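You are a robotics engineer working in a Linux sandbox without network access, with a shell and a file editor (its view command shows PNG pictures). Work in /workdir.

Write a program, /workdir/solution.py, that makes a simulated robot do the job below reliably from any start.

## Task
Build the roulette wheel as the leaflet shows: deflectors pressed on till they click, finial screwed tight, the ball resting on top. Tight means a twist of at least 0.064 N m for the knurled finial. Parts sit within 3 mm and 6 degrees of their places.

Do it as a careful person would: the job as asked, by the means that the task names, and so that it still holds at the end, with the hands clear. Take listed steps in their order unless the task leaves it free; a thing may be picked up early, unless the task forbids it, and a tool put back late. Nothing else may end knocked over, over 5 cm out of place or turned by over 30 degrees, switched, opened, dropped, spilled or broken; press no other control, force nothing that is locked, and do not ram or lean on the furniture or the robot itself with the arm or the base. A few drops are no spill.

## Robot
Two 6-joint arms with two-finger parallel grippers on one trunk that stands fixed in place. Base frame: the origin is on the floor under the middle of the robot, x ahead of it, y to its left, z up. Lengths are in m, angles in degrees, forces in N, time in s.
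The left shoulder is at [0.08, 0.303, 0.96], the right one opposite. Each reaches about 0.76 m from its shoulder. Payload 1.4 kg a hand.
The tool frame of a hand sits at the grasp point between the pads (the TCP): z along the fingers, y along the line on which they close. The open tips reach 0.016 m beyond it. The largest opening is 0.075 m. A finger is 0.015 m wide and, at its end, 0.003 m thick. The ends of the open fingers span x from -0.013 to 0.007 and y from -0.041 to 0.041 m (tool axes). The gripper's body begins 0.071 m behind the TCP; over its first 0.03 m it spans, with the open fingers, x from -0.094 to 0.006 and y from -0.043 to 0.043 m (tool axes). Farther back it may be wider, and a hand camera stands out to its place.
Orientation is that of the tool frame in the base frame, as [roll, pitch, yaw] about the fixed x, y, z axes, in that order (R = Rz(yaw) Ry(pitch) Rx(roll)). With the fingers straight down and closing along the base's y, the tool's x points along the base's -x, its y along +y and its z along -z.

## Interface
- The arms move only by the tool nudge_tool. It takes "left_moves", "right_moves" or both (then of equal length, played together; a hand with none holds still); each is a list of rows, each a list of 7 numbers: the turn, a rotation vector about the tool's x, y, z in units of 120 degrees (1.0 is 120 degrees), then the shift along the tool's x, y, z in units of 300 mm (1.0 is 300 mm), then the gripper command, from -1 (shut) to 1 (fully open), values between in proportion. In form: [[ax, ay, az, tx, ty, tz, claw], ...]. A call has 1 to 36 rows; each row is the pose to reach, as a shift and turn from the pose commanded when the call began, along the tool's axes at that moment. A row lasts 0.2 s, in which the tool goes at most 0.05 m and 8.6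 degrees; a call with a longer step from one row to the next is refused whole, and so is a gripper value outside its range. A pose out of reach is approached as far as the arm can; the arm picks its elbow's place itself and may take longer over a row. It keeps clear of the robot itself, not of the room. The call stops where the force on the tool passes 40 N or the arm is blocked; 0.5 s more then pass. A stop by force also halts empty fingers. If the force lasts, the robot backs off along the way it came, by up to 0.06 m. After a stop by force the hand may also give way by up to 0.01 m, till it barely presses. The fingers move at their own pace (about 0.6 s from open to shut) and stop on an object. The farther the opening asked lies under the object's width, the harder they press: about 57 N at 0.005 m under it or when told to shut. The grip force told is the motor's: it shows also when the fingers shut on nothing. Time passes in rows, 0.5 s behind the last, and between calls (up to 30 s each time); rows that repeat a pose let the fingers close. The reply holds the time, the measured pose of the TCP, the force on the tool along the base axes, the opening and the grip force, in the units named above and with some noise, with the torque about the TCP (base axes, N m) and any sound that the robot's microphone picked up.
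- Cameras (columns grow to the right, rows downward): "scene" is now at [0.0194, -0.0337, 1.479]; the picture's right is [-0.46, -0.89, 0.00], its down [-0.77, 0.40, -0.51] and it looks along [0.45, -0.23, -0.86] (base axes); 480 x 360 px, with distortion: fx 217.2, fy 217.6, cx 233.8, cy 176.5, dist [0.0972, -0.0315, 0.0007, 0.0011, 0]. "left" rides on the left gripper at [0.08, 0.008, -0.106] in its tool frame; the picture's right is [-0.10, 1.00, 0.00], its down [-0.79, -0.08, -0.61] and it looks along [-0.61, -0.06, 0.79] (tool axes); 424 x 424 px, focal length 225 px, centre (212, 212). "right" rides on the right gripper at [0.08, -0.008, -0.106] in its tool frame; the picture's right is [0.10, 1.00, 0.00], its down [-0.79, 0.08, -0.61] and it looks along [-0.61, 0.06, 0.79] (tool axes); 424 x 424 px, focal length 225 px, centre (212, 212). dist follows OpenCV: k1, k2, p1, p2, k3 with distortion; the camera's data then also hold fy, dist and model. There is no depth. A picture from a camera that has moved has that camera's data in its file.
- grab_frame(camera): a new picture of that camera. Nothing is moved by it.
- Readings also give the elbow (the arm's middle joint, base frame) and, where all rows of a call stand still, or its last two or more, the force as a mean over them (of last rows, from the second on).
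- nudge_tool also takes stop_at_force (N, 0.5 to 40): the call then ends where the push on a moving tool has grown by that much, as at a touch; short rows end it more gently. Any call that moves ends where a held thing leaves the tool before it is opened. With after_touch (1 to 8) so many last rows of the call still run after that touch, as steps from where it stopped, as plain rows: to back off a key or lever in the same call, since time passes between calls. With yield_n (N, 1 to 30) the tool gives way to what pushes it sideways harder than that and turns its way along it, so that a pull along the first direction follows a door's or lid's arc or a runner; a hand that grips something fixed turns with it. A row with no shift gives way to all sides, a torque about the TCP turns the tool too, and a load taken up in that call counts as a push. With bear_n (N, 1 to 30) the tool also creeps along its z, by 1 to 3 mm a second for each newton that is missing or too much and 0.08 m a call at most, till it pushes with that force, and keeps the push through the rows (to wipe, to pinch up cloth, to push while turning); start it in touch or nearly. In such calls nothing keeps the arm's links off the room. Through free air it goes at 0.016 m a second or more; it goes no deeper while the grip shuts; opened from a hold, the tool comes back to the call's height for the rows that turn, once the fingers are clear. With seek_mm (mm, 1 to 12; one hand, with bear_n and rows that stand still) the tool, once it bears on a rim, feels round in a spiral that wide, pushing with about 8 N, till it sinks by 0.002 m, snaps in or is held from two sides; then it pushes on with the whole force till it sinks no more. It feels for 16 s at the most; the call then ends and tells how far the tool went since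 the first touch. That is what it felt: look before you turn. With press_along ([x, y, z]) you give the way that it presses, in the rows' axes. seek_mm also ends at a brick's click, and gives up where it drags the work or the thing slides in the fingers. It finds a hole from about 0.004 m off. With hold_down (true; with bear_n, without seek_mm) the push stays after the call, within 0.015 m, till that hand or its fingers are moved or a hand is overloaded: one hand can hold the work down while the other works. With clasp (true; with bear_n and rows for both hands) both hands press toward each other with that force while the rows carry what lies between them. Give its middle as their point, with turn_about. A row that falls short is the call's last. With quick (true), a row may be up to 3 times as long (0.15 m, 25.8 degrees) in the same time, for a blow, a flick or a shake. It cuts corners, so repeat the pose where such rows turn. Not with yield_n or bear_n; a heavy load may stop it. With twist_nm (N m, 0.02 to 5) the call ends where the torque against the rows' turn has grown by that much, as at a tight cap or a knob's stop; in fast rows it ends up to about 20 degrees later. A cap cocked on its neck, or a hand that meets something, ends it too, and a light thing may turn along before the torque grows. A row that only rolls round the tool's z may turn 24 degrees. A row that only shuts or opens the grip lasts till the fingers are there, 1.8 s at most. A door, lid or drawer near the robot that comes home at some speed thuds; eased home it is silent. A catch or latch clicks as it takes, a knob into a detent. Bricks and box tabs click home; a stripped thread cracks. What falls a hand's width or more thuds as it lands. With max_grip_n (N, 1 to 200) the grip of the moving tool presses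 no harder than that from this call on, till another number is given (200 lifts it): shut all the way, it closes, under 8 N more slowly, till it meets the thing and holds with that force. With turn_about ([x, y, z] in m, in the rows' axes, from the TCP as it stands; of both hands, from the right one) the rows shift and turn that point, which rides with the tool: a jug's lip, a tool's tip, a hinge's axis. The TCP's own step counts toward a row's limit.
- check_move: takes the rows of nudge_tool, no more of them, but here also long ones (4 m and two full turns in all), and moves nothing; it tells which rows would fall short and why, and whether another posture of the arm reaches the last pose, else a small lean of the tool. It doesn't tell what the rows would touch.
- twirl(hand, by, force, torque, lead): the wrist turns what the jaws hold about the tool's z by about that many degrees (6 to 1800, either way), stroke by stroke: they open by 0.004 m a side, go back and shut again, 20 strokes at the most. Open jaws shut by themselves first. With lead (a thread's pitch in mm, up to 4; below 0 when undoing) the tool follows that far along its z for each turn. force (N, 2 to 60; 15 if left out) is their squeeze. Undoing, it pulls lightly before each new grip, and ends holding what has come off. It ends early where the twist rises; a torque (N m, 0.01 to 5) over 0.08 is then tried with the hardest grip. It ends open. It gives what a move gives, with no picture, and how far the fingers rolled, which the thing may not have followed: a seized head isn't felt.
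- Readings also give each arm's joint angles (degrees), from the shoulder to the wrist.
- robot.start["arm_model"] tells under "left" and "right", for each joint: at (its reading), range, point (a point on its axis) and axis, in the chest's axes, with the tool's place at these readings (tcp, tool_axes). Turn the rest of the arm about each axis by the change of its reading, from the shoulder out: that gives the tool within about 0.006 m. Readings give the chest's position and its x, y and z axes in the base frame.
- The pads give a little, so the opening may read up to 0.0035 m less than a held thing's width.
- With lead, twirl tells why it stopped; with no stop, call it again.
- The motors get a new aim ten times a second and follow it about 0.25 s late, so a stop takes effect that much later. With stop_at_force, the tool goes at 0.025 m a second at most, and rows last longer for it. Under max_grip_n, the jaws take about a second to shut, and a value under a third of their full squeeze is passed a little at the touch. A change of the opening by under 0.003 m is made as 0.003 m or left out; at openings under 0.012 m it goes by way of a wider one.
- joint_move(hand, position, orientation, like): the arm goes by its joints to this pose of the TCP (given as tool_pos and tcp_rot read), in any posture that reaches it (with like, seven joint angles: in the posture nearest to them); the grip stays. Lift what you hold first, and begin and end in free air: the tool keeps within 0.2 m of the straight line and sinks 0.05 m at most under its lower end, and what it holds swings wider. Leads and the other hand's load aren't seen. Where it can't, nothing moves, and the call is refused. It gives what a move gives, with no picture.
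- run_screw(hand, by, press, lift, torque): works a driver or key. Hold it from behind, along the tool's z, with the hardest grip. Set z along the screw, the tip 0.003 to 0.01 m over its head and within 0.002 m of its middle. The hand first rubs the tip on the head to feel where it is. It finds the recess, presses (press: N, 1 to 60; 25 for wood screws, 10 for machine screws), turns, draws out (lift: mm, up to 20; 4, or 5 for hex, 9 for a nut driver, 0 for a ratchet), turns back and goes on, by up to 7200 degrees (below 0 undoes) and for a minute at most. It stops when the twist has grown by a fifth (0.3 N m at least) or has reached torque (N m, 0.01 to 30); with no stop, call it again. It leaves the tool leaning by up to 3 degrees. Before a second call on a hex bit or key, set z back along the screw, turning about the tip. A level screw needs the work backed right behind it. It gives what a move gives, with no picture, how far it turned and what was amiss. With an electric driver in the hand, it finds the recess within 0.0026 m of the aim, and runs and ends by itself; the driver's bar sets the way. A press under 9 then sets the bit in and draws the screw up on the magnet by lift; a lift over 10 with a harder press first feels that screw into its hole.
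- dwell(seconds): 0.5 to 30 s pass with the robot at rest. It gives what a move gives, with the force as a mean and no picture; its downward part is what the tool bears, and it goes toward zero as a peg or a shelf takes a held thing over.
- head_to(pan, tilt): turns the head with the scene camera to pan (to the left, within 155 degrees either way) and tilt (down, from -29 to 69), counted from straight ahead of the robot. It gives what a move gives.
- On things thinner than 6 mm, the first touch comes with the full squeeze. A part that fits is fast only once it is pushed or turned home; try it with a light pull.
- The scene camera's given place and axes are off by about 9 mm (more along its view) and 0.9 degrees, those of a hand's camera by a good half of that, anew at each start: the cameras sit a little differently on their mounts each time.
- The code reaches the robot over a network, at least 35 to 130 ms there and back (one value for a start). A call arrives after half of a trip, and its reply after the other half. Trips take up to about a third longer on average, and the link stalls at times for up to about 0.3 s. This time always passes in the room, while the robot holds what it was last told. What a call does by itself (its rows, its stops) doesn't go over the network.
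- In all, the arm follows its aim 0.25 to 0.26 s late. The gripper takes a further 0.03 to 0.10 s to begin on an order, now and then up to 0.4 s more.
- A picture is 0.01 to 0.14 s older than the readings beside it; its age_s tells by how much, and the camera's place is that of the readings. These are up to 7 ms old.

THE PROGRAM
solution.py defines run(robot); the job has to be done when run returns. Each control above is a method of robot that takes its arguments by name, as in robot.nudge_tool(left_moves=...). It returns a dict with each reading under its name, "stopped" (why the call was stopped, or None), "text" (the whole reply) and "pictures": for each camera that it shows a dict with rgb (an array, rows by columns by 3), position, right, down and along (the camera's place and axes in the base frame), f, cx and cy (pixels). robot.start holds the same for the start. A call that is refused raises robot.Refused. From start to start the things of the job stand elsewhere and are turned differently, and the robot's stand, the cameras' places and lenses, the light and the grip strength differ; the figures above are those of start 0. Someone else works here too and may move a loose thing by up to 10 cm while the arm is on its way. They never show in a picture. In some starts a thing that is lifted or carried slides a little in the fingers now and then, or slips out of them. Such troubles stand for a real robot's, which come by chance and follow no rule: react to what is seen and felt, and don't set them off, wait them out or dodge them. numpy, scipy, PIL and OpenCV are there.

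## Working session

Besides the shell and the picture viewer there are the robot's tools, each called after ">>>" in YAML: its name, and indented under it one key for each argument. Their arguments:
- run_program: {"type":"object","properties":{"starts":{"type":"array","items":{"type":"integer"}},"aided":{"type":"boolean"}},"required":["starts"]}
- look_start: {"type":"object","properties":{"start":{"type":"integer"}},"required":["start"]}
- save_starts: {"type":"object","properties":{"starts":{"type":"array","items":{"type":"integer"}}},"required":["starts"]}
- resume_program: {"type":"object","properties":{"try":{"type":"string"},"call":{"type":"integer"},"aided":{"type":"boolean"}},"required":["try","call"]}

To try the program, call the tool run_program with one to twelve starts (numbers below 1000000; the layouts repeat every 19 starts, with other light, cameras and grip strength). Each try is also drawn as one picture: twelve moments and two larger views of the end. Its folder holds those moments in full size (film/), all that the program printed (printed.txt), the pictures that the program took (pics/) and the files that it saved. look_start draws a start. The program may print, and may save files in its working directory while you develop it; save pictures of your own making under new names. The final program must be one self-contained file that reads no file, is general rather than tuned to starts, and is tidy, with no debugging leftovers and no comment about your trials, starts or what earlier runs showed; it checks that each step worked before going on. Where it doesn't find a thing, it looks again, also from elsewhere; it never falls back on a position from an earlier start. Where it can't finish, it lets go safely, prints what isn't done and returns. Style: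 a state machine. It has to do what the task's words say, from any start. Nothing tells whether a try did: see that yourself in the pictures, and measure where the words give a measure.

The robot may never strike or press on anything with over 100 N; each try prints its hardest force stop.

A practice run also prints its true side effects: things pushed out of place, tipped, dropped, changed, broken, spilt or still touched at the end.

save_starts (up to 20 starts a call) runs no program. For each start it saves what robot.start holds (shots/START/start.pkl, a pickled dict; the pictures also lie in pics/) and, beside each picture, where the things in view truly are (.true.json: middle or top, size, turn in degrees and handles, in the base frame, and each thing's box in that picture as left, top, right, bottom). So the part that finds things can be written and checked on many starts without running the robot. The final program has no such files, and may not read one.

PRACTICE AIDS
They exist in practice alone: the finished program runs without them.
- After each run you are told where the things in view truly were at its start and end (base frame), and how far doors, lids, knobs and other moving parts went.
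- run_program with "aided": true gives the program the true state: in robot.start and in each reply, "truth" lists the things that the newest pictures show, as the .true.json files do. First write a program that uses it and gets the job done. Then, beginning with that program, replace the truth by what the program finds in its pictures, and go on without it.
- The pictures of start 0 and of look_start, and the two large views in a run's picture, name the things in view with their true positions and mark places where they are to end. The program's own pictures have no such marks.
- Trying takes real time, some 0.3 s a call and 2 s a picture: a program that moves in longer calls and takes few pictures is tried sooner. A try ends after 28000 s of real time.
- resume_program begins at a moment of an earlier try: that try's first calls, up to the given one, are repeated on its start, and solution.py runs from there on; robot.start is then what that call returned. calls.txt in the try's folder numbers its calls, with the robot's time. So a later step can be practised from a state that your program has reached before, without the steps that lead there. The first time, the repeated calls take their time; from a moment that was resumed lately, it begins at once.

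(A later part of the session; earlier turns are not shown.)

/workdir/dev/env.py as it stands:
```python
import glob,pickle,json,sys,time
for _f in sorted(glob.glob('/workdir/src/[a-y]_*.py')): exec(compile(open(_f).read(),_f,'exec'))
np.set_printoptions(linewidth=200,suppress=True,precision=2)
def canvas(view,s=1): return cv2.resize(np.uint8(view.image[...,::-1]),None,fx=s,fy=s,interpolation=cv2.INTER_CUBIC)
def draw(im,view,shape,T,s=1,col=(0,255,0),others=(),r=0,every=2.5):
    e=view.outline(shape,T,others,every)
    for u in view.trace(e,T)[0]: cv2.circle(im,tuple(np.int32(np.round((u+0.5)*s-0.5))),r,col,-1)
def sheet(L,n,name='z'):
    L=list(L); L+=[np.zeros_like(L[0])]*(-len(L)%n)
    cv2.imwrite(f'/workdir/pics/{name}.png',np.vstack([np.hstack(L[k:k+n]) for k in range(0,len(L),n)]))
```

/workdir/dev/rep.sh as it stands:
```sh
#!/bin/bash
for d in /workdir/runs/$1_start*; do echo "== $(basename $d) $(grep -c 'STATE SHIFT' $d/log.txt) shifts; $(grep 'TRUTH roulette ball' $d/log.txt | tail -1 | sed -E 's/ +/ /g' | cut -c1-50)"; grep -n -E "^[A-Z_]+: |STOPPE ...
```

```bash
cd /workdir; dev/rep.sh 069; for s in 108 100 96 0 4; do echo "== $s"; grep -E "STAGED|^twist|TRUTH (numbered|wooden)" runs/069_start$s/log.txt | sed -E 's/ +/ /g' | cut -c1-110; done
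```

```text
== 069_start0 0 shifts; 
264:VERIFY: the cone is not at its seat
== 069_start100 0 shifts; 
264:VERIFY: the cone is not at its seat
285:VERIFY: the cone is not at its seat
== 069_start108 0 shifts; 
350:VERIFY: the cone is not at its seat
371:VERIFY: the cone is not at its seat
== 069_start112 0 shifts; 
264:   STOPPED stopped in row 6 (right hand): the held thing left the tool; the commanded pose  call 201
265:FIT: the right arm was stopped: stopped in row 6 (right hand): the held thing left the tool; the commanded
267:RECOVER: the wheel slipped out of the fingers
== 069_start4 0 shifts; 
318:VERIFY: the cone is not at its seat
== 069_start96 0 shifts; 
6:FIND_BOWL: the right camera did not see the bowl where it was
304:FIT: the wheel did not go on
369:FIT: the wheel did not go on
452:FIT: the wheel did not go on
535:FIT: the wheel did not go on
618:FIT: the wheel did not go on
698:FIT: something is in the way of the right hand
745:VERIFY: the cone is not at its seat
== 108
STAGED -30
twist -30.52 True #319
 TRUTH numbered wheel [-0.71 -0.71 47. ] yaw -30.0 tilt 0
twist -30.10 True #385
 TRUTH numbered wheel [ 0. 0. 47.] yaw -30.0 tilt 0
 TRUTH wooden cone [ 0. 0. 54.] yaw -39.0 tilt 0
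twist -3.77 True #405
 TRUTH numbered wheel [ 0. 0. 47.] yaw -4.0 tilt 0
 TRUTH wooden cone [ 0. 0. 54.] yaw -8.0 tilt 0
twist -0.02 False #431
twist -0.07 True #434
 TRUTH numbered wheel [ 0. 0. 47.] yaw 0.0 tilt 0
 TRUTH wooden cone [ 0. 0. 54.] yaw -5.0 tilt 0
== 100
STAGED -6
twist -6.58 True #187
 TRUTH numbered wheel [ 0. 0. 47.] yaw -6.0 tilt 0
twist -6.40 True #222
 TRUTH numbered wheel [ 0. 0. 47.] yaw -6.0 tilt 1
 TRUTH wooden cone [ 0. 0. 54.] yaw 127.0 tilt 1
twist -7.66 True #242
 TRUTH numbered wheel [ 0. 0. 47.] yaw -7.0 tilt 0
 TRUTH wooden cone [-0.05 -1. 54. ] yaw 142.0 tilt 0
twist -0.93 True #261
 TRUTH numbered wheel [ 0. 0. 47.] yaw -1.0 tilt 0
 TRUTH wooden cone [-0.05 -1. 54. ] yaw 150.0 tilt 0
== 96
STAGED -30
twist -27.34 False #844
twist -25.94 True #846
 TRUTH numbered wheel [ 0. 0. 47.] yaw -25.0 tilt 0
twist -25.65 True #883
 TRUTH numbered wheel [ 0. 0. 47.] yaw -25.0 tilt 0
 TRUTH wooden cone [ 0.99 0.16 54. ] yaw 174.0 tilt 0
twist -2.94 True #904
 TRUTH numbered wheel [ 0. 0. 47.] yaw -3.0 tilt 0
 TRUTH wooden cone [ 0.16 -0.99 54. ] yaw 200.0 tilt 0
== 0
STAGED -6
twist -6.12 True #192
 TRUTH numbered wheel [ 0. 0. 47.] yaw -5.0 tilt 0
twist -6.00 True #223
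 TRUTH numbered wheel [ 0. 0. 47.] yaw -5.0 tilt 0
 TRUTH wooden cone [ 0. 0. 54.] yaw -83.0 tilt 0
twist -0.58 True #242
 TRUTH numbered wheel [-0. -1. 47.] yaw 0.0 tilt 0
 TRUTH wooden cone [-0. -1. 54.] yaw -78.0 tilt 0
== 4
STAGED 60
twist 59.90 True #203
 TRUTH numbered wheel [-1.05 0.95 47. ] yaw 61.0 tilt 0
twist 59.95 True #237
 TRUTH numbered wheel [ 0. 0. 47.] yaw 61.0 tilt 0
 TRUTH wooden cone [-1. -0.05 54. ] yaw 67.0 tilt 0
twist 0.61 True #255
 TRUTH numbered wheel [ 0. 0. 47.] yaw 1.0 tilt 0
 TRUTH wooden cone [ 0. 0. 54.] yaw 8.0 tilt 0
```

```bash
cd /workdir && sed -n '225,420p' runs/069_start112/log.txt | sed -E 's/ +/ /g; s/\[ /[/g' | cut -c1-130
```

```text
gripped 28.50 58.00 [0.25 0.03 -0.15 0.02 0.05 -0.18] #151
STATE FIT 3 287.60 cpu 75 #152
held 0.75 111 [-0.02 0.08 -0.03 -0.01 0.32 0.01] #156
see bowl 1.41 184 0.78 [-0.46 0.44 0.22 0.03 -0.05 0.03] #156
aligned 116.00 [-0.08 0.5 1.29 -0.24 0.04 0.04] #157
held 0.79 110 [-0.05 0.02 -0.03 0.03 0.33 -0.04] #158
see bowl 1.40 187 0.63 [-0.25 0.02 0.05 -0. -0.07 -0.01] #158
held 0.76 110 [-0.04 -0.07 -0.01 0.09 0.45 -0.12] #163
see bowl 1.31 203 0.72 [-0.29 -0.08 -0.09 -0.02 -0.05 -0.05] #163
dab 0 [-1.93 -0.67 96.02] [0. 0. 0.] [-1.6 -0.1 -1.5] #163
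rests [-1.93 -0.67 96.02] #163
held 0.78 110 [-0.04 -0.04 -0.02 0.08 0.43 -0.09] #164
see bowl 1.32 203 0.71 [-0.11 0.02 -0.02 -0.02 -0.08 -0.03] #164
wriggle 86.00 [-0.13 0.54 84.78] [0. 0.4 0.9] #172
lower 69.78 [0.26 0.47 71.38] [0.8 0.1 -0.3] None #173
lower 56.38 [0.6 0.44 58.29] [0.6 0. -0.2] None #174
lower 43.29 [0.62 0.49 45.32] [1. 0.6 0.5] None #175
lower 30.32 [0.58 0.43 32.54] [-0.2 -0.1 -0.3] None #176
lower 19.50 [0.58 0.43 22.06] [-0.3 0. -0.6] None #177
STATE VERIFY 3 324.10 cpu 77 #180
see bowl 1.34 207 1.79 [-0.04 0.48 0.54 0.08 -0.15 -0.05] #181
height bearing 0.92 2.00 0.00 #181
 TRUTH ball bearing [0. 0. 25.] yaw 39.0 tilt 0
STATE CHOOSE 2 324.10 cpu 77 #181
carry wheel 4.57 right 41.00 seat [0. 0. 0.03] #181
STATE INSPECT 2 324.10 cpu 79 #181
see wheel 0.83 294 1.14 [1.09 0.55 -0.58 -0.05 0.12 0.08] #184
STATE CHOOSE 2 330.70 cpu 80 #184
carry wheel 4.57 right 41.00 seat [0. 0. 0.03] #184
STATE PICK 2 330.70 cpu 82 #184
see wheel 0.86 269 2.86 [0.91 0.72 -0.67 -0.19 -0.08 0.08] #187
settled [-1.4 -0.28 -0.36 -0.05 0.13 -0.07] #188
see wheel 0.74 317 5.37 [-0.21 -1.37 0.1 0.08 0.21 -0.08] #189
settled [1.44 -0.17 0.31 0. -0.15 -0.04] #191
see wheel 0.71 300 3.85 [-0.01 -0.78 0.05 0.01 0.24 -0.03] #192
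settled [0.64 0.46 0.16 -0.01 0.28 0.17] #196
see wheel 0.71 297 3.62 [0.49 0.02 0.79 0.05 0.14 0.03] #197
gripped 23.50 58.20 [-0.8 -0.77 -0.43 0.17 -0.21 0.46] #198
STATE FIT 2 348.10 cpu 83 #199
 STOPPED stopped in row 6 (right hand): the held thing left the tool; the commanded pose call 201
FIT: the right arm was stopped: stopped in row 6 (right hand): the held thing left the tool; the commanded pose is now the measure
STATE RECOVER 2 351.00 cpu 83 #201
RECOVER: the wheel slipped out of the fingers
STATE RECOVER 2 351.00 cpu 83 #201
STATE CHOOSE 2 353.00 cpu 83 #202
STATE SEARCH 2 353.00 cpu 83 #202
see cone 0.85 139 1.59 [-2.44 1.24 0.08 0.13 0.42 -0.03] #204
scan right [0.6 -0.54 0.74] 12 #204
see bowl 1.33 124 3.88 [1.31 0.91 0.04 0.15 -0.15 -0.2 ] #206
see leaflet 1.52 162 8.71 [-1.66 -0.76 1.89 -0.04 -0.03 0.26] #206
see cone 0.96 181 4.38 [-0.28 0.51 0.59 -0.07 0.7 0.01] #206
scan right [0.56 -0.46 0.74] 11 #206
STATE CHOOSE 2 357.60 cpu 84 #206
STATE SEARCH 2 357.60 cpu 84 #206
STATE SURVEY 2 357.60 cpu 84 #206
see cone 1.10 151 0.40 [-0.69 0.54 0.64 0.25 -0.12 0.01] #208
see ball 1.59 16 0.01 [0.29 -0.15 -0.26 -0.04 0.05 0. ] #208
scan right [0.29 -0.52 0.74] 1021 #208
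see bowl 1.39 94 3.32 [0.52 0.26 0.67 -0.34 -0.07 0.19] #210
see finial -0.13 26 0.86 [-0.82 -2.28 1.19 0.73 0.5 -0.02] #210
scan right [0.29 -0.2 0.74] 888 #210
see cone 0.44 75 0.92 [-0.18 0.12 -1.36 -0.03 0.07 0.01] #212
scan right [0.63 -0.54 0.74] 800 #212
see collar 0.97 37 0.69 [2.71 9.44 -5.32 0.71 -0.47 -0.02] #214
nudged cross #214
see cross 0.64 163 3.21 [0.98 1.67 -1.61 0.32 -0.1 2.98] #214
see deflector 0.36 24 0.62 [0.81 4.54 -1.91 1.6 0.59 0.21] #214
see deflector 0.22 45 0.30 [1.03 0.99 -0.86 -0.18 0.49 -0.71] #214
scan right [0.61 -0.2 0.74] 750 #214
see cone 0.93 165 0.61 [0.06 -0.11 0.83 -0.06 -0.32 0.02] #216
see ball 1.66 20 0.17 [-0.27 0.08 -0. -0.1 -0.28 -0.01] #216
scan right [0.41 -0.7 0.74] 624 #216
see bowl 1.42 120 2.06 [0.23 0.37 -0.07 0.28 -0.03 -0.15] #218
scan right [0.23 -0.36 0.74] 577 #218
see bowl 1.18 244 1.45 [9.12 12.28 -2.34 1.17 0.33 1.57] #222
see bowl 0.98 225 1.89 [0.54 -0.96 -1.12 0.29 0.03 -0.06] #224
see bowl 1.08 248 1.65 [0.21 0.35 0.32 0.1 0.08 0.27] #226
see bowl 1.11 252 0.19 [0.27 0.18 -0.29 -0.01 -0.01 0.05] #228
see leaflet 0.94 161 11.25 [-3.61 -0.43 4.15 -0.51 -0.03 -0.66] #230
see collar 1.24 73 5.97 [3.74 -1.93 -2.4 -1.2 -0.99 0.02] #230
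see deflector 0.42 52 4.05 [-1.29 1.74 -0.01 -0.31 1.24 0.82] #230
scan left [0.67 0.04 0.74] 502 #230
see turret 1.16 89 3.66 [2.9 -3.1 -3.19 -1.23 -0.74 0.14] #232
see finial 0.72 81 0.32 [0.09 0.5 -0.06 0.28 -0.43 0.01] #232
see collar 0.98 38 0.94 [3.18 -1.67 -4.05 -0.84 -1.05 0.07] #232
see deflector 0.47 46 1.38 [1.14 -0.53 -0.45 0.98 0.79 -0.29] #232
see deflector 0.34 23 1.67 [-1.46 1.12 1.89 0.24 -0.39 0.77] #232
see deflector 0.28 21 0.64 [1.22 -1.63 -2.08 0.35 0.22 -0.29] #232
scan left [0.37 0.08 0.74] 373 #232
see bowl 1.37 92 2.51 [0.34 -0.67 -0.87 -0.17 -0. -0.03] #235
see leaflet 1.47 142 15.46 [-0.14 -2.77 1.91 -0.18 -0.1 -0.37] #235
see cone 0.00 0 0.00 [0. 0. 0. 0. 0. 0.] #235
scan right [0.63 -0.3 0.74] 354 #235
see bowl 1.35 101 1.64 [0.22 0.69 -0.39 0.04 0.04 0.28] #237
see turret 1.56 112 0.95 [-0.69 -0.37 0.86 -0.1 0.44 0.05] #237
see finial 0.80 91 0.05 [-0.15 -0.17 0.22 0.16 0.08 0.01] #237
see collar 1.01 40 0.28 [1.95 1.5 -2.64 -0.53 0.01 0.01] #237
see deflector 0.40 47 0.62 [0.89 1.14 -0.7 0.55 0.04 1.22] #237
see deflector 0.52 72 0.71 [0.17 -0.32 0.07 0.05 0.53 0.07] #237
see deflector 0.36 52 1.40 [0.97 1.59 -1.96 1.08 1.11 0.34] #237
scan right [0.43 -0.12 0.74] 304 #237
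scan right [0.57 -0.78 0.74] 293 #241
see bowl 1.20 98 5.35 [0.97 1.74 0. 0.23 -0.08 -0.1 ] #244
see leaflet 1.44 144 6.42 [-0.06 1.42 1.39 -0.02 -0.09 0.25] #244
see cross 0.00 0 0.00 [0. 0. 0. 0. 0. 0.] #244
see deflector 0.30 26 2.74 [-1.42 -4.21 0.13 0.57 0.28 -0.12] #244
scan right [0.63 -0.38 0.74] 284 #244
scan right [0.27 -0.76 0.74] 225 #246
scan right [0.63 -0.76 0.74] 218 #248
see leaflet 0.94 181 6.48 [-2.43 -0.48 -1.12 -0.06 0.01 -0.2 ] #250
scan right [0.67 -0.7 0.74] 218 #250
see leaflet 1.14 160 1.42 [0.22 0.49 1.72 0.05 -0.2 0.05] #252
see deflector 0.43 81 2.25 [0.8 -0.54 -1.32 -0.61 0.63 -0.82] #252
scan right [0.69 -0.06 0.74] 213 #252
see leaflet 0.97 177 3.47 [0.28 -1.56 0.38 -0.15 -0.03 -0.33] #255
scan right [0.71 -0.64 0.74] 213 #255
scan right [0.67 -0.44 0.74] 213 #257
see leaflet 0.84 169 3.21 [-1.42 -0.19 -0.42 0.13 -0.05 -0.24] #260
see deflector 0.49 109 2.00 [0.23 -0. -0.98 -0.19 -0.3 -0.7 ] #260
scan right [0.75 -0.02 0.74] 213 #260
scan right [0.71 -0.56 0.74] 213 #263
see deflector 0.43 79 0.67 [-0.06 1.53 -0.88 0.02 0.2 -0.21] #266
scan right [0.75 -0.1 0.74] 211 #266
see bowl 1.34 78 0.60 [0.11 0.36 -0.58 0.04 0.14 -0.07] #270
see cone 1.05 140 0.41 [-0.4 0.03 0.02 -0.23 -0.08 -0.01] #270
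see ball 1.58 18 0.08 [-0.15 0.1 0.39 -0.28 0.12 0. ] #270
scan right [0.35 -0.6 0.74] 205 #270
see collar 1.10 53 1.56 [1.26 0.65 -2.54 -0.79 -1.04 0.08] #273
see cross 0.42 45 6.43 [1.47 -3.21 -2.73 0.31 1.28 0.94] #273
see deflector 0.57 74 3.61 [0.78 -0.81 -0.77 0.94 0.12 -1.82] #273
see deflector 0.22 45 1.51 [3.86 -3.46 -4.18 -0.07 0.3 -1.1 ] #273
see deflector 0.51 88 2.80 [-0.78 0.27 2.67 0.54 0.57 0.17] #273
scan left [0.57 0.1 0.74] 179 #273
see turret 1.08 66 1.49 [1.74 2.64 -3.44 0.76 -0.16 0.11] #276
scan right [0.19 -0.28 0.74] 179 #276
see wheel 0.30 214 1.34 [0.39 -0.23 -0.78 0.26 0.1 -0.01] #255
see wheel 0.14 278 4.54 [-0.65 2.1 -1.03 0.36 0.48 0.07] #212
see wheel 0.18 180 3.85 [1.61 -2.07 1.45 0.23 -0.08 -0. ] #257
see wheel 0.18 220 20.56 [5.72 8.13 -2.74 0.38 -0.42 0.36] #216
try wheel [0.6 -0.61 0.75] 0.05 [False, False, False] #276
see cone 0.73 64 0.70 [0.03 0.06 -0.7 0.06 0.24 0.01] #278
close 0.09 #278
see wheel 0.04 274 3.84 [0.94 -1.12 0.29 0.25 0.09 -0.03] #278
STATE CHOOSE 2 509.30 cpu 100 #278
STATE SEARCH 2 509.30 cpu 100 #278
STATE SURVEY 2 509.30 cpu 100 #278
see bowl 1.31 137 1.89 [-0.59 -0.73 0. 0.05 0.19 -0.25] #280
scan right [0.29 -0.5 0.74] 992 #280
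see cross 0.26 114 0.55 [0.91 -0.17 -0.32 -0.39 -0.35 -0.03] #282
see deflector 0.15 28 0.36 [-0.21 -0.76 0.63 -0.51 0.15 -1.22] #282
see deflector 0.31 25 0.60 [2.99 2.15 -2.69 -0.03 1.26 0.43] #282
scan right [0.29 -0.2 0.74] 868 #282
see cone 0.65 110 2.44 [-0.26 -0.24 -0.68 -0.02 0.46 0. ] #285
scan right [0.61 -0.54 0.74] 775 #285
see collar 1.21 50 0.12 [0.04 0.19 -0.76 0. -0.35 0. ] #287
see cross 0.55 197 5.01 [0.45 -0.56 -0.64 -0.84 -0.72 0. ] #287
see deflector 0.38 57 0.62 [-2.24 -0.42 2.08 -0.35 -0.36 -0.7 ] #287
scan right [0.59 -0.12 0.74] 666 #287
scan right [0.47 -0.74 0.74] 549 #289
see turret 1.35 99 0.85 [0.74 -0.8 -0.09 -0.46 -0.28 -0.04] #292
see finial 0.73 86 0.54 [0.73 -0.18 -1.58 0.09 0.39 0.03] #292
see collar 0.88 37 1.09 [3.71 0.39 -3.2 -0.98 -1.59 0.05] #292
see deflector 0.16 40 1.41 [10.89 3.98 -7.88 -0.22 0.19 -0.05] #292
see deflector 0.45 49 0.60 [3.22 -0.92 -3.16 0.06 0.69 -0.71] #292
see deflector 0.33 42 0.33 [3.2 0.12 -2.84 -0.24 0.09 0.07] #292
scan right [0.33 0.06 0.74] 421 #292
scan right [0.27 -0.76 0.74] 349 #294
see bowl 1.36 139 1.09 [-0.29 -0.98 -0.94 0.08 0.13 -0.19] #296
see ball 1.54 10 0.09 [0.66 -0.46 -1.14 -0.06 -0.49 -0.01] #296
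scan right [0.21 -0.34 0.74] 349 #296
see bowl 1.27 91 5.64 [0.66 1.58 -0.55 0.26 0.02 -0.05] #298
see leaflet 1.40 173 15.37 [-1.47 -1.55 1.69 -0.04 0.04 0.22] #298
see cross 0.00 0 0.00 [0. 0. 0. 0. 0. 0.] #298
see deflector 0.37 30 2.19 [-0.34 0.17 -1.15 -0.32 0.36 -0.46] #298
scan right [0.63 -0.4 0.74] 346 #298
see finial 1.18 48 0.52 [-0.42 -0.08 -0.51 0.38 0.72 -0.01] #301
see collar 0.99 45 1.10 [0.33 -0.08 -0.14 -1.8 -1.02 -0. ] #301
see cross 0.54 61 5.97 [3.38 -4.67 -5.08 -0.03 0.67 -0.42] #301
see deflector 0.51 65 1.80 [0.45 -0.31 0.11 0.95 -0.08 -1.22] #301
see deflector 0.15 39 1.96 [3.17 -2.86 -3.3 0.15 0.04 -2.37] #301
see deflector 0.44 37 0.81 [-0.49 1.59 1.7 0.01 -0.54 -1.11] #301
see deflector 0.42 70 0.85 [0.99 -0.94 -2.54 0.61 0.04 0.92] #301
scan left [0.49 0.12 0.74] 280 #301
see bowl 1.37 100 1.99 [0.43 -0.1 0.1 0.26 -0.08 -0.14] #304
see cone 1.00 69 2.13 [-1.15 1.5 -0.32 0.07 0.1 0. ] #304
see ball 1.54 12 0.31 [3.16 -3.08 -3.42 -0.6 0.04 0. ] #304
scan right [0.23 -0.4 0.74] 249 #304
see leaflet 1.43 209 1.14 [0.04 1.01 0.2 0.08 0.08 0.06] #306
scan right [0.67 -0.34 0.74] 247 #306
scan right [0.71 0.06 0.74] 246 #308
see leaflet 0.85 195 5.90 [-0.91 0.31 1.69 -0.02 -0.28 0.01] #310
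see deflector 0.43 91 3.34 [1.14 0.46 -1.93 -0.05 0.51 -0.26] #310
scan right [0.71 -0.02 0.74] 246 #310
scan right [0.63 -0.76 0.74] 244 #313
scan right [0.69 -0.7 0.74] 244 #315
see bowl 1.32 114 1.23 [0.44 -0.44 -0.64 -0.17 0.05 -0.09] #317
```

```bash
cd /workdir && (sed -n '1,12p;215,312p' runs/069_start96/log.txt) | sed -E 's/ +/ /g; s/\[ /[/g' | cut -c1-130
```

```text
STAGED -30
STATE START 4 0.00 cpu 0 #0
STATE FIND_BOWL 4 4.40 cpu 0 #4
see bowl 1.37 212 2.56 [-0.18 -13.48 -0.02 -0.53 1.63 12.88] #8
see bowl 0.09 208 7.31 [4.64 -3.39 2.4 -0.8 -1.23 -0.22] #10
FIND_BOWL: the right camera did not see the bowl where it was
STATE RECOVER 4 22.90 cpu 2 #14
STATE CHOOSE 4 25.70 cpu 2 #15
STATE FIND_BOWL 4 25.70 cpu 2 #15
see bowl 1.33 223 2.67 [-1.34 -11.26 -0.32 -0.51 1.87 12.98] #20
see bowl 1.33 220 3.78 [3. -1.67 0.24 -0.73 -0.67 -0.2 ] #22
see bowl 1.31 198 0.63 [0.16 -0.97 0.44 -0.25 -0.01 0.03] #24
rests [-1.37 0.14 94.55] #184
held 0.92 115 [0.55 -0.05 0.14 0.01 0.46 -0.03] #185
see bowl 1.41 159 0.58 [-0. 0.05 -0.09 -0.03 -0.06 0.04] #185
wriggle 86.00 [0.19 -0.3 87.97] [0. 0. -0.6] #188
lower 72.97 [0.32 -0.29 73.69] [0.6 0.3 -0.5] None #189
lower 58.69 [0.37 -0.09 59.57] [3.3 -0.7 -0.5] None #190
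lower 44.57 [0.45 0.15 45.68] [-0.4 0.2 -0.4] None #191
lower 30.68 [0.25 0.28 31.97] [0.5 0.8 0. ] None #192
lower 19.50 [0.8 -0.09 20.05] [0.4 -0.4 -0.2] None #193
STATE VERIFY 3 367.90 cpu 83 #196
see bowl 1.39 172 0.92 [-0.15 -0.56 0.59 -0.08 -0.08 -0.05] #197
height bearing 1.00 1.50 0.00 #197
 TRUTH ball bearing [0.05 -1. 25. ] yaw -40.0 tilt 0
STATE CHOOSE 2 367.90 cpu 84 #197
carry wheel 2.38 right 21.00 seat [0. 0. 0.03] #197
STATE INSPECT 2 367.90 cpu 86 #197
see wheel 0.76 265 1.55 [0.35 0.4 -0.4 -0.23 -0.14 0.04] #200
STATE CHOOSE 2 373.50 cpu 86 #200
carry wheel 1.28 right 21.00 seat [0. 0. 0.03] #200
STATE PICK 2 373.50 cpu 88 #200
see wheel 0.89 248 2.32 [0.28 0.22 0.07 -0.14 -0.27 0.02] #203
settled [0.69 -0.47 0.47 -0.21 0.04 0.07] #204
see wheel 0.89 270 5.99 [-0.22 -0.84 -0.55 -0.26 -0.23 -0.05] #205
settled [-0.42 -0.38 0.32 -0.16 0.03 -0.08] #206
see wheel 0.86 275 2.94 [0.83 -0.67 0.59 -0.12 -0.12 0.01] #207
settled [-0.28 0.41 -0.95 0.29 0.17 0.08] #208
see wheel 0.85 272 11.21 [-0.45 0.99 -0.9 0.1 0.15 0.03] #209
gripped 21.80 59.00 [3.26 0.45 -0.1 0.2 0.45 0.18] #210
STATE FIT 2 388.40 cpu 90 #211
held 0.90 222 [-1.21 -0.33 0.09 0.26 -0.77 -1.48] #214
see bowl 0.71 14 22.70 [-3.6 5.26 -3.85 0.41 0.71 0.32] #214
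aligned 106.00 [-0.36 0.13 -0.66 0.34 0.32 -0.26] #215
held 0.87 222 [-1.2 -0.37 0.12 0.27 -0.74 -1.55] #216
see bowl 0.53 15 2.68 [2.25 0.5 0.68 -0.01 -0.27 0.09] #216
held 0.90 222 [-1.18 -0.34 0.1 0.27 -0.65 -1.52] #221
see bowl 0.38 18 1.89 [-1.64 1.03 -1.25 0.11 0.26 0.04] #221
dab 0 [0.66 -0.35 93.12] [0. 0. 0.] [-0.7 0.4 0.2] #221
rests [0.14 0.29 93.9 ] #221
lower 99.00 [0.7 0.26 97.59] [0.5 0.3 -3.2] None #222
held 0.89 222 [-1.27 -0.31 0.47 0.26 -0.57 -1.45] #231
see bowl 0.49 18 0.87 [0.8 0.83 0.01 0.04 -0.07 0.08] #231
dab 1 [0.8 -0.29 93.44] [0. 0. 0.] [-1. 0.1 0.7] #231
rests [0.8 -0.29 93.44] #231
lower 99.00 [0.82 -0.02 98.17] [1.1 -0.7 -3. ] None #232
held 0.90 222 [-1.27 -0.31 0.47 0.26 -0.55 -1.44] #236
see bowl 0.49 17 0.64 [0.73 0.72 0.2 0.03 -0.08 0.07] #236
dab 2 [-0.76 -0.08 93.24] [0. 0. 0.] [0.8 0.8 1.1] #236
rests [-0.76 -0.08 93.24] #236
lower 99.00 [-0.53 -1.22 98.88] [2. -0.1 -1.6] None #237
held 0.89 222 [-1.22 -0.28 0.41 0.24 -0.37 -1.33] #244
see bowl 0.47 16 2.02 [1.57 1.03 0.47 0.04 -0.18 0.11] #244
dab 3 [0.02 -0.31 93.51] [0. 0. 0.] [-2.2 1.5 0.4] #244
rests [0.02 -0.31 93.51] #244
lower 99.00 [0.37 -1.4 98.3 ] [-1. 0.4 -2.3] None #245
held 0.89 222 [-1.2 -0.33 0.43 0.23 -0.32 -1.31] #253
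see bowl 0.48 17 3.71 [2.25 0.93 0.19 0.02 -0.23 0.12] #253
dab 4 [-1.24 0.3 93.8 ] [-0.85 1.23 0. ] [-1. 1.1 0.4] #253
rests [-1.24 0.3 93.8 ] #253
lower 99.00 [0.15 -0. 99.24] [2.5 -0.9 -1.6] None #254
held 0.88 223 [-1.18 -0.32 0.41 0.22 -0.21 -1.25] #263
see bowl 0.39 19 0.51 [-0.8 0.25 -0.02 0.02 0.1 0.01] #263
dab 5 [2.12 -2.13 93.38] [0.86 -1.23 0. ] [-1.5 -0.5 0.9] #263
rests [2.12 -2.13 93.38] #263
lower 99.00 [2.13 -2.14 96.58] [-0.4 -0.8 -1.7] None #264
held 0.89 221 [-1.17 -0.3 0.4 0.22 -0.2 -1.25] #269
see bowl 0.40 17 3.03 [-0.75 1.03 -1.87 0.13 0.19 0.05] #269
dab 6 [-1.1 2.61 93.25] [-1.71 2.46 0. ] [-1.8 1.2 -0.2] #269
rests [-1.1 2.61 93.25] #269
lower 99.00 [-0.18 3.42 98.58] [-0.9 0.3 -2.5] None #270
held 0.89 221 [-1.15 -0.29 0.4 0.22 -0.12 -1.23] #279
see bowl 0.42 18 1.66 [-1.54 -0.08 -0.01 0.01 0.17 -0.04] #279
dab 7 [2.01 -1.4 93.44] [1.71 -2.46 0. ] [-0.5 0.5 0.5] #279
rests [2.01 -1.4 93.44] #279
lower 99.00 [2.31 -1.68 98.3 ] [-3.7 0.8 -3.8] None #280
held 0.89 221 [-1.13 -0.3 0.4 0.22 -0.08 -1.21] #284
see bowl 0.42 18 4.23 [-0.46 -1.27 1.61 -0.13 -0.04 -0.09] #284
dab 8 [0.05 0.95 93.27] [0. 0. 0.] [-2. -0.2 0.4] #284
rests [0.05 0.95 93.27] #284
lower 99.00 [1.35 1.4 97.65] [0.7 0.8 -2.1] None #285
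held 0.90 221 [-1.11 -0.29 0.4 0.22 0.03 -1.21] #290
see bowl 0.42 18 2.60 [-1.11 -0.75 0.74 -0.08 0.1 -0.06] #290
dab 9 [0.89 -0.37 93.49] [1.23 0.86 0.01] [-1.1 0.7 1.4] #290
rests [0.89 -0.37 93.49] #290
lower 99.00 [-0.76 -0.92 99.09] [2.3 -0.6 -2. ] None #291
held 0.90 221 [-1.08 -0.28 0.38 0.22 0.11 -1.19] #296
see bowl 0.43 17 0.26 [0.06 0.28 -0.44 0.02 0.03 0.02] #296
dab 10 [-0.53 -1.71 93.17] [-1.23 -0.85 -0.01] [-2. 0.6 -0.3] #296
rests [-0.53 -1.71 93.17] #296
lower 99.00 [0.19 -1.7 98.54] [0. -0.1 -2.1] None #297
FIT: the wheel did not go on
STATE RECOVER 2 476.10 cpu 95 #297
STATE CHOOSE 2 476.90 cpu 95 #298
carry wheel 0.88 right 21.00 seat [0. 0. 0.03] #298
STATE FIT 2 476.90 cpu 97 #298
held 0.88 221 [-1.07 -0.27 0.39 0.22 0.13 -1.19] #300
see bowl 0.53 12 0.17 [0.26 0.46 0.02 0.02 -0.02 0.04] #300
aligned 106.00 [0.4 0. 1.31 -0.14 -0.03 -0.03] #303
held 0.88 221 [-1.07 -0.27 0.39 0.22 0.15 -1.21] #304
```

```bash
cd /workdir && (sed -n '365,392p;450,475p;533,558p;616,745p' runs/069_start96/log.txt) | grep -v -E "^(held|rests|settled)" | sed -E 's/ +/ /g; s/\[ /[/g' | cut -c1-110 | head -170; grep -n "def see_bowl" -B32 -A22 src/f_bench.py
```

```text
see bowl 0.47 15 0.36 [-0.58 0.23 -0.69 0.03 0.11 0. ] #375
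dab 10 [-2.05 -1.66 93.7 ] [-1.23 -0.86 -0.01] [0.8 1.5 1.4] #375
lower 99.00 [-2.44 -2.06 96.56] [0.4 0.5 -3.1] None #376
FIT: the wheel did not go on
STATE RECOVER 2 557.10 cpu 102 #376
STATE CHOOSE 2 557.90 cpu 102 #377
carry wheel 1.33 right 21.00 table [0.46 -0.68 0.73] #377
STATE SET_DOWN 2 557.90 cpu 102 #377
down [0.72 -0.94 1.39 -0.29 -0.37 0.26] [0.6 1.1 1.2] #383
STATE CHOOSE 2 572.20 cpu 103 #386
carry wheel 1.29 right 21.00 seat [0. 0. 0.03] #386
STATE INSPECT 2 572.20 cpu 104 #386
see wheel 0.77 273 2.25 [-2.2 3.51 0.02 -0.28 -0.16 -0.01] #388
STATE CHOOSE 2 576.00 cpu 105 #388
carry wheel 1.24 right 21.00 seat [0. 0. 0.03] #388
STATE PICK 2 576.00 cpu 107 #388
see wheel 0.89 247 1.38 [0.13 0.13 0.07 -0.17 -0.21 0.01] #391
see wheel 0.88 274 4.91 [0.47 -0.92 -0.55 -0.2 -0.22 -0.02] #393
see wheel 0.85 275 0.53 [0.32 0.05 -0.14 -0.03 -0.07 0.02] #395
see wheel 0.86 279 5.69 [1.23 -0.53 1.27 -0.05 -0.29 0.03] #403
gripped 21.80 58.90 [-2.42 1.63 -1.21 -0.03 -0.22 -0.21] #404
STATE FIT 2 595.70 cpu 108 #405
lower 99.00 [-1.99 -1.12 97.25] [0.3 -0.1 -2.7] None #486
FIT: the wheel did not go on
STATE RECOVER 2 679.80 cpu 113 #486
STATE CHOOSE 2 681.40 cpu 113 #487
carry wheel 1.34 right 21.00 table [0.46 -0.68 0.73] #487
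STATE SET_DOWN 2 681.40 cpu 113 #487
down [1.64 -1.22 0.76 -0.36 -0.18 0.13] [-0.5 0.1 0. ] #493
STATE CHOOSE 2 695.50 cpu 114 #496
carry wheel 1.29 right 21.00 seat [0. 0. 0.03] #496
STATE INSPECT 2 695.50 cpu 115 #496
see wheel 0.80 269 2.57 [-3.63 2.02 0. -0.3 -0.08 -0.06] #498
STATE CHOOSE 2 698.90 cpu 116 #498
carry wheel 1.22 right 21.00 seat [0. 0. 0.03] #498
STATE PICK 2 698.90 cpu 118 #498
see wheel 0.85 252 1.42 [-0.35 -0.07 0.1 -0.13 -0.21 -0.02] #501
see wheel 0.87 274 2.59 [0.72 -0.11 -0.38 -0.16 -0.16 0.03] #503
see wheel 0.85 278 1.20 [0.56 -0.08 -0.02 0.08 -0.05 0.01] #505
see wheel 0.87 278 5.90 [0.58 -1.29 1.1 -0.14 -0.1 -0.03] #513
gripped 23.00 58.70 [-0.34 -0.23 -1.19 0.12 -0.08 0.07] #514
STATE FIT 2 718.70 cpu 119 #515
lower 99.00 [-1.59 -0.64 96.48] [-0.7 0.1 -3.4] None #612
FIT: the wheel did not go on
STATE RECOVER 2 814.40 cpu 123 #612
STATE CHOOSE 2 816.00 cpu 123 #613
carry wheel 1.34 right 21.00 table [0.46 -0.68 0.73] #613
STATE SET_DOWN 2 816.00 cpu 123 #613
down [0.84 -1.3 1.42 -0.42 -0.49 -0.04] [-1. 1.2 -0.1] #620
STATE CHOOSE 2 831.10 cpu 123 #623
carry wheel 1.27 right 21.00 seat [0. 0. 0.03] #623
STATE INSPECT 2 831.10 cpu 125 #623
see wheel 0.80 276 2.76 [-3.01 2.15 0.38 -0.34 -0.12 -0.03] #625
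STATE CHOOSE 2 834.30 cpu 125 #625
carry wheel 1.16 right 21.00 seat [0. 0. 0.03] #625
STATE PICK 2 834.30 cpu 126 #625
see wheel 0.92 253 2.54 [0.58 1.18 -0.03 -0.18 -0.11 0.05] #628
see wheel 0.89 276 3.78 [1.03 -0.05 -0.6 -0.2 -0.05 0.04] #630
see wheel 0.82 282 1.02 [0.17 -0.28 -0.46 0.02 -0.03 -0.01] #633
see wheel 0.85 281 7.19 [0.92 -0.42 1.22 -0.08 -0.22 0.02] #638
gripped 23.40 59.10 [-1.77 0.96 -1.49 -0.18 -0.27 -0.2 ] #639
STATE FIT 2 851.10 cpu 127 #640
lower 99.00 [0.45 0.67 100.89] [0.3 -0.3 -1.6] None #730
FIT: the wheel did not go on
STATE RECOVER 2 941.20 cpu 131 #730
STATE CHOOSE 2 942.90 cpu 131 #731
carry wheel 1.35 right 21.00 table [0.46 -0.69 0.73] #731
STATE SET_DOWN 2 942.90 cpu 131 #731
down [0.91 0.17 0.67 -0.23 -0.16 -0.06] [0.2 -0.3 0. ] #737
STATE CHOOSE 2 956.50 cpu 132 #740
carry wheel 1.21 right 21.00 seat [0. 0. 0.03] #740
STATE INSPECT 2 956.50 cpu 133 #740
see wheel 0.80 276 2.07 [-3.52 1.41 -0.02 -0.17 -0.16 -0.05] #742
STATE CHOOSE 2 959.60 cpu 134 #742
carry wheel 1.12 right 21.00 seat [0. 0. 0.03] #742
STATE PICK 2 959.60 cpu 135 #742
see wheel 0.92 252 2.03 [0.38 0.58 0.07 -0.25 -0.12 0.03] #745
see wheel 0.89 277 2.38 [0.01 -0.57 -0.67 -0.14 -0.07 -0.02] #747
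see wheel 0.82 281 3.11 [0.51 -0.92 0.2 -0.03 -0.03 -0.02] #750
see wheel 0.83 282 2.46 [0.54 -0.1 0.75 -0.01 -0.02 0.02] #753
gripped 23.00 59.10 [-2.45 0.22 -0.96 -0.24 -0.23 -0.1 ] #754
STATE FIT 2 974.30 cpu 136 #755
see bowl 0.15 28 6.04 [-3.04 0.88 -2.67 0.15 0.44 0.03] #758
aligned 106.00 [-1.06 0.15 0.91 -0.21 -0.06 0.08] #759
see bowl 0.42 36 28.91 [-6.79 3.35 -5.23 0.47 0.97 0.08] #760
see bowl 0.39 36 30.38 [-7.05 2.72 -5.34 0.52 0.99 -0.08] #769
dab 0 [-1.06 1.15 93.14] [0. 0. 0.] [-0.6 0. 1.1] #769
lower 99.00 [-1.82 0.62 99.93] [1. 0.9 -2.7] None #770
see bowl 0.22 34 10.10 [-2.96 1.53 -3.63 0.21 0.51 0.1 ] #774
dab 1 [0.25 0.1 93.5 ] [0. 0. 0.] [-1.6 -0.6 1.6] #774
lower 99.00 [-0.62 0.25 96.26] [0. 0.1 -2.5] None #775
see bowl 0.39 38 28.69 [-6.48 3.29 -5.43 0.48 0.96 0.1 ] #782
dab 2 [0.67 -0.7 93.31] [0. 0. 0.] [-1.3 -0.7 -0.1] #782
lower 99.00 [-0.25 -0.98 99.19] [2.4 -0.5 -2.1] None #783
see bowl 0.36 38 22.76 [-4.69 1.92 -5.54 0.39 0.78 -0.04] #788
dab 3 [2.79 -0.91 93.84] [0. 0. 0.] [-2.1 0.4 0.4] #788
lower 99.00 [4.52 -2.33 98.77] [1.3 -0.5 -2. ] None #789
see bowl 0.75 22 26.55 [-5.01 3.8 -5.77 0.52 0.85 0.1 ] #793
dab 4 [1.79 -2.29 99.23] [-1.48 0.26 0. ] [-1.2 0.8 1.8] #793
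lower 99.00 [7.11 -2.7 99.48] [-1.3 0.6 -2.5] None #794
see bowl 0.64 29 6.94 [-2.4 0.86 -1.46 0.16 0.3 -0.02] #803
dab 5 [1.82 0.99 96.27] [1.48 -0.25 0. ] [-0.4 -0.4 1.8] #803
lower 99.00 [4.61 0.81 99.81] [0.8 -0.8 -2.1] None #804
see bowl 0.63 32 9.03 [-2.58 1.43 -1.26 0.22 0.29 0.01] #811
dab 6 [-2.11 -0.99 95.42] [-2.95 0.53 0. ] [-0.3 0.8 1. ] #811
lower 99.00 [-1.97 -0.71 98.64] [-2.7 0.9 -3. ] None #812
see bowl 0.60 35 5.08 [-1.39 1.2 -1.34 0.14 0.21 0.04] #821
dab 7 [2.85 0.71 91.73] [2.96 -0.52 -0. ] [-1.4 0.8 2.3] #821
lower 99.00 [1.84 0.69 97.85] [-1.7 0.4 -2.3] None #822
see bowl 0.64 32 8.24 [-2.04 1.72 -1.21 0.2 0.26 0.05] #831
dab 8 [0.74 -1.8 92.03] [0. 0. 0.] [-1.7 0.5 -0.2] #831
lower 99.00 [0.4 -2.84 99.01] [-1.2 -0.8 -2. ] None #832
see bowl 0.71 36 16.55 [-1.71 -1.84 1.18 -0.09 0.04 -0.19] #836
dab 9 [-0.05 5.47 85.06] [0.25 1.48 0.01] [-2.8 2.3 -1.5] #836
see bowl 0.72 36 4.55 [-0.55 -0.37 0.85 -0.03 -0.01 -0.02] #837
blocked 3.98 [-0.2 1.1 -2.6] #839
FIT: something is in the way of the right hand
STATE RECOVER 2 1060.80 cpu 140 #842
STATE CHOOSE 2 1061.60 cpu 140 #843
STATE VERIFY 2 1061.60 cpu 140 #843
see bowl 0.99 18 15.33 [-1.37 2.6 -2.98 0.27 0.32 0.11] #844
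height wheel 0.36 49.00 0.00 #844
twist -27.34 False #844
see bowl 0.68 108 34.33 [-5.74 5.78 -4.18 0.5 0.84 0.31] #846
see bowl 1.11 113 20.60 [-9.26 7.75 2. -0.43 0.15 -6.05] #846
height wheel 0.83 1.00 0.00 #846
twist -25.94 True #846
 TRUTH numbered wheel [0. 0. 47.] yaw -25.0 tilt 0
STATE CHOOSE 1 1064.30 cpu 141 #846
carry cone 0.59 right 9.00 seat [0. 0. 0.04] #846
STATE INSPECT 1 1064.30 cpu 141 #846
see cone 1.25 209 6.68 [3.04 -4.2 0.81 0.43 0.65 -0.29] #848
see cross 0.55 154 5.67 [1.01 1.45 -0.42 -0.36 -0.03 -0.95] #848
see deflector 0.40 77 0.64 [-0.4 -0.47 0.86 0.37 -0.63 0.37] #848
STATE CHOOSE 1 1068.20 cpu 142 #848
carry cone 0.58 right 9.00 seat [0. 0. 0.04] #848
STATE PICK 1 1068.20 cpu 143 #848
see cone 1.21 233 8.02 [-0.12 1.03 0.57 0.26 0.74 0.03] #851
see cone 1.09 243 4.43 [-0.33 -0.36 -0.15 -0.06 0.58 -0.05] #853
see cone 1.06 248 3.19 [0.02 -0.29 0.05 -0.17 0.38 -0.04] #855
see cone 1.04 252 6.87 [-0.22 0.68 0.13 0.18 0.42 0.02] #858
gripped 34.70 59.10 [-0.61 0.12 -0.1 0.07 -0.08 -0.14] #859
STATE FIT 1 1082.50 cpu 144 #860
see bowl 1.25 122 5.33 [-2.53 1.96 -0.28 0.29 -0.19 0.11] #864
aligned 36.00 [-0.84 0.14 -0.75 0.03 0.14 -0.1 ] #867
see bowl 1.18 171 2.58 [-1.13 0.74 0.07 0.23 0.04 -0.04] #868
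see bowl 1.21 164 3.02 [-0.76 -0.72 -0.18 -0.06 0.17 -0.12] #877
dab 0 [-0.68 -0.12 18.85] [0. 0. 0.] [0. 0.2 -0.6] #877
lower 3.85 [0.21 -0.21 2.58] [2.9 -0.5 -0.4] None #878
lower -4.00 [0.95 0.72 -0.21] [0.3 -1. 3.4] None #879
STATE VERIFY 1 1107.80 cpu 146 #882
see bowl 1.31 180 0.82 [-0.35 0.21 -0.03 0.06 -0.07 0.01] #883
height cone 1.11 0.50 0.00 #883
twist -25.65 True #883
 TRUTH numbered wheel [0. 0. 47.] yaw -25.0 tilt 0
 TRUTH wooden cone [0.99 0.16 54. ] yaw 174.0 tilt 0
VERIFY: the cone is not at its seat
90-        q = arm.joints_for(T)
91-        order = np.argsort(abs(wrap(radial + turn - (radial if yaw is None else yaw))) + 2 * abs(tip - pitch)
92-                           + 3 * farther + arm.chain.strain(q))
93-        screens = [Thing(BARE_BOWL, self.bowl.pose), Thing(PLATE, np.eye(4)), self.leaflet]
94-        for k in order[(arm.chain.slack(q[order]) > 6 * DEG) & (q[order, 2] > 38 * DEG)]:
95-            eye = pos(T[k] @ arm.mount)
96-            if (not any(screen.hides(target[None], eye)[0] for screen in screens)
97-                    and arm.clearance(T[k], self.things(), floor=0.025) > 0.022):
98-                yield T[k]
99-
100-    def look_at(self, arm, target, distance, **wishes):
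101-        for T in self.viewpoints(arm, target, distance, **wishes):
102-            self.travel(arm, T)
103-            return arm.view()
104-        raise Trouble('no place to look from')
105-
106-    def arm_for(self, place):
107-        """The arm that is best put to look at a place, ready to do so."""
108-        arm = min(self.arms, key=lambda arm: arm.distance(place) - 0.1 * (arm is self.working)
109-                  - 0.1 * (arm in self.calibrated) + 0.3 * (arm.distance(place) > 0.68))
110-        self.calibrate(arm)
111-        return arm
112-
113-    def accept(self, view, thing, found, least):
114-        """Takes a fit into the calibration, if it is good and no great surprise."""
115-        surprise = self.calibration.surprise(view, thing, found)
116-        trace('see', thing.name, found.score, found.count, surprise, gap(found.pose, thing.pose) / spread(MM, DEG))
117-        if found.score < least or found.count < 15 or surprise > 30:
118-            return False
119-        self.calibration.learn(view, thing, found)
120-        return True
121-
122:    def see_bowl(self, view):
123-        doubt, prior = self.calibration.doubt(view, self.bowl), self.bowl.pose
124-        others = [part for part in self.parts if part.carrier]
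125-        start = search(view, BARE_BOWL, prior, doubt, others).pose
126-        play = min(3 / math.sqrt(np.linalg.inv(doubt)[5, 5]), math.pi / 4)
127-        if play > 2.5 * DEG:
128-            turns = steps(play, 0.25 * DEG)
129-            pegs = view.outline(PEGS_ALONE, start, whole=True)
130-            scores = view.score(pegs, start @ upright((0, 0, 0), turns), 1) - 0.1 * (turns / play) ** 2
131-            start = start @ upright((0, 0, 0), turns[scores.argmax()])
132-        return self.accept(view, self.bowl, fit([(view, BOWL)], start, prior, doubt, (2, 1.5), others), 0.6)
133-
134-    def see(self, view, thing, slack=0.0):
135-        """Tells whether a view shows a thing at about its place, and learns from that."""
136-        if self.bowl in (thing, thing.carrier):
137-            return self.see_bowl(view)
138-
139-        def best_fit():
140-            return search(view, thing.shape, thing.pose, self.calibration.doubt(view, thing), self.things(thing))
141-
142-        if thing not in self.parts:
143-            return self.accept(view, thing, best_fit(), 0.7)
144-        found = judged(view, thing.kind, best_fit())
```

```bash
cd /workdir && python3 dev/ov.py 069_start96 0 214 216 221 296 && cp pics/z.png pics/y.png && python3 dev/ov.py 069_start112 0 197@ 204@ 212@ 255@ && python3 -c "
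import cv2,numpy as np
cv2.imwrite('/workdir/pics/z.png',np.vstack([cv2.imread('/workdir/pics/y.png'),cv2.imread('/workdir/pics/z.png')]))"
```

```text
(no output)
```

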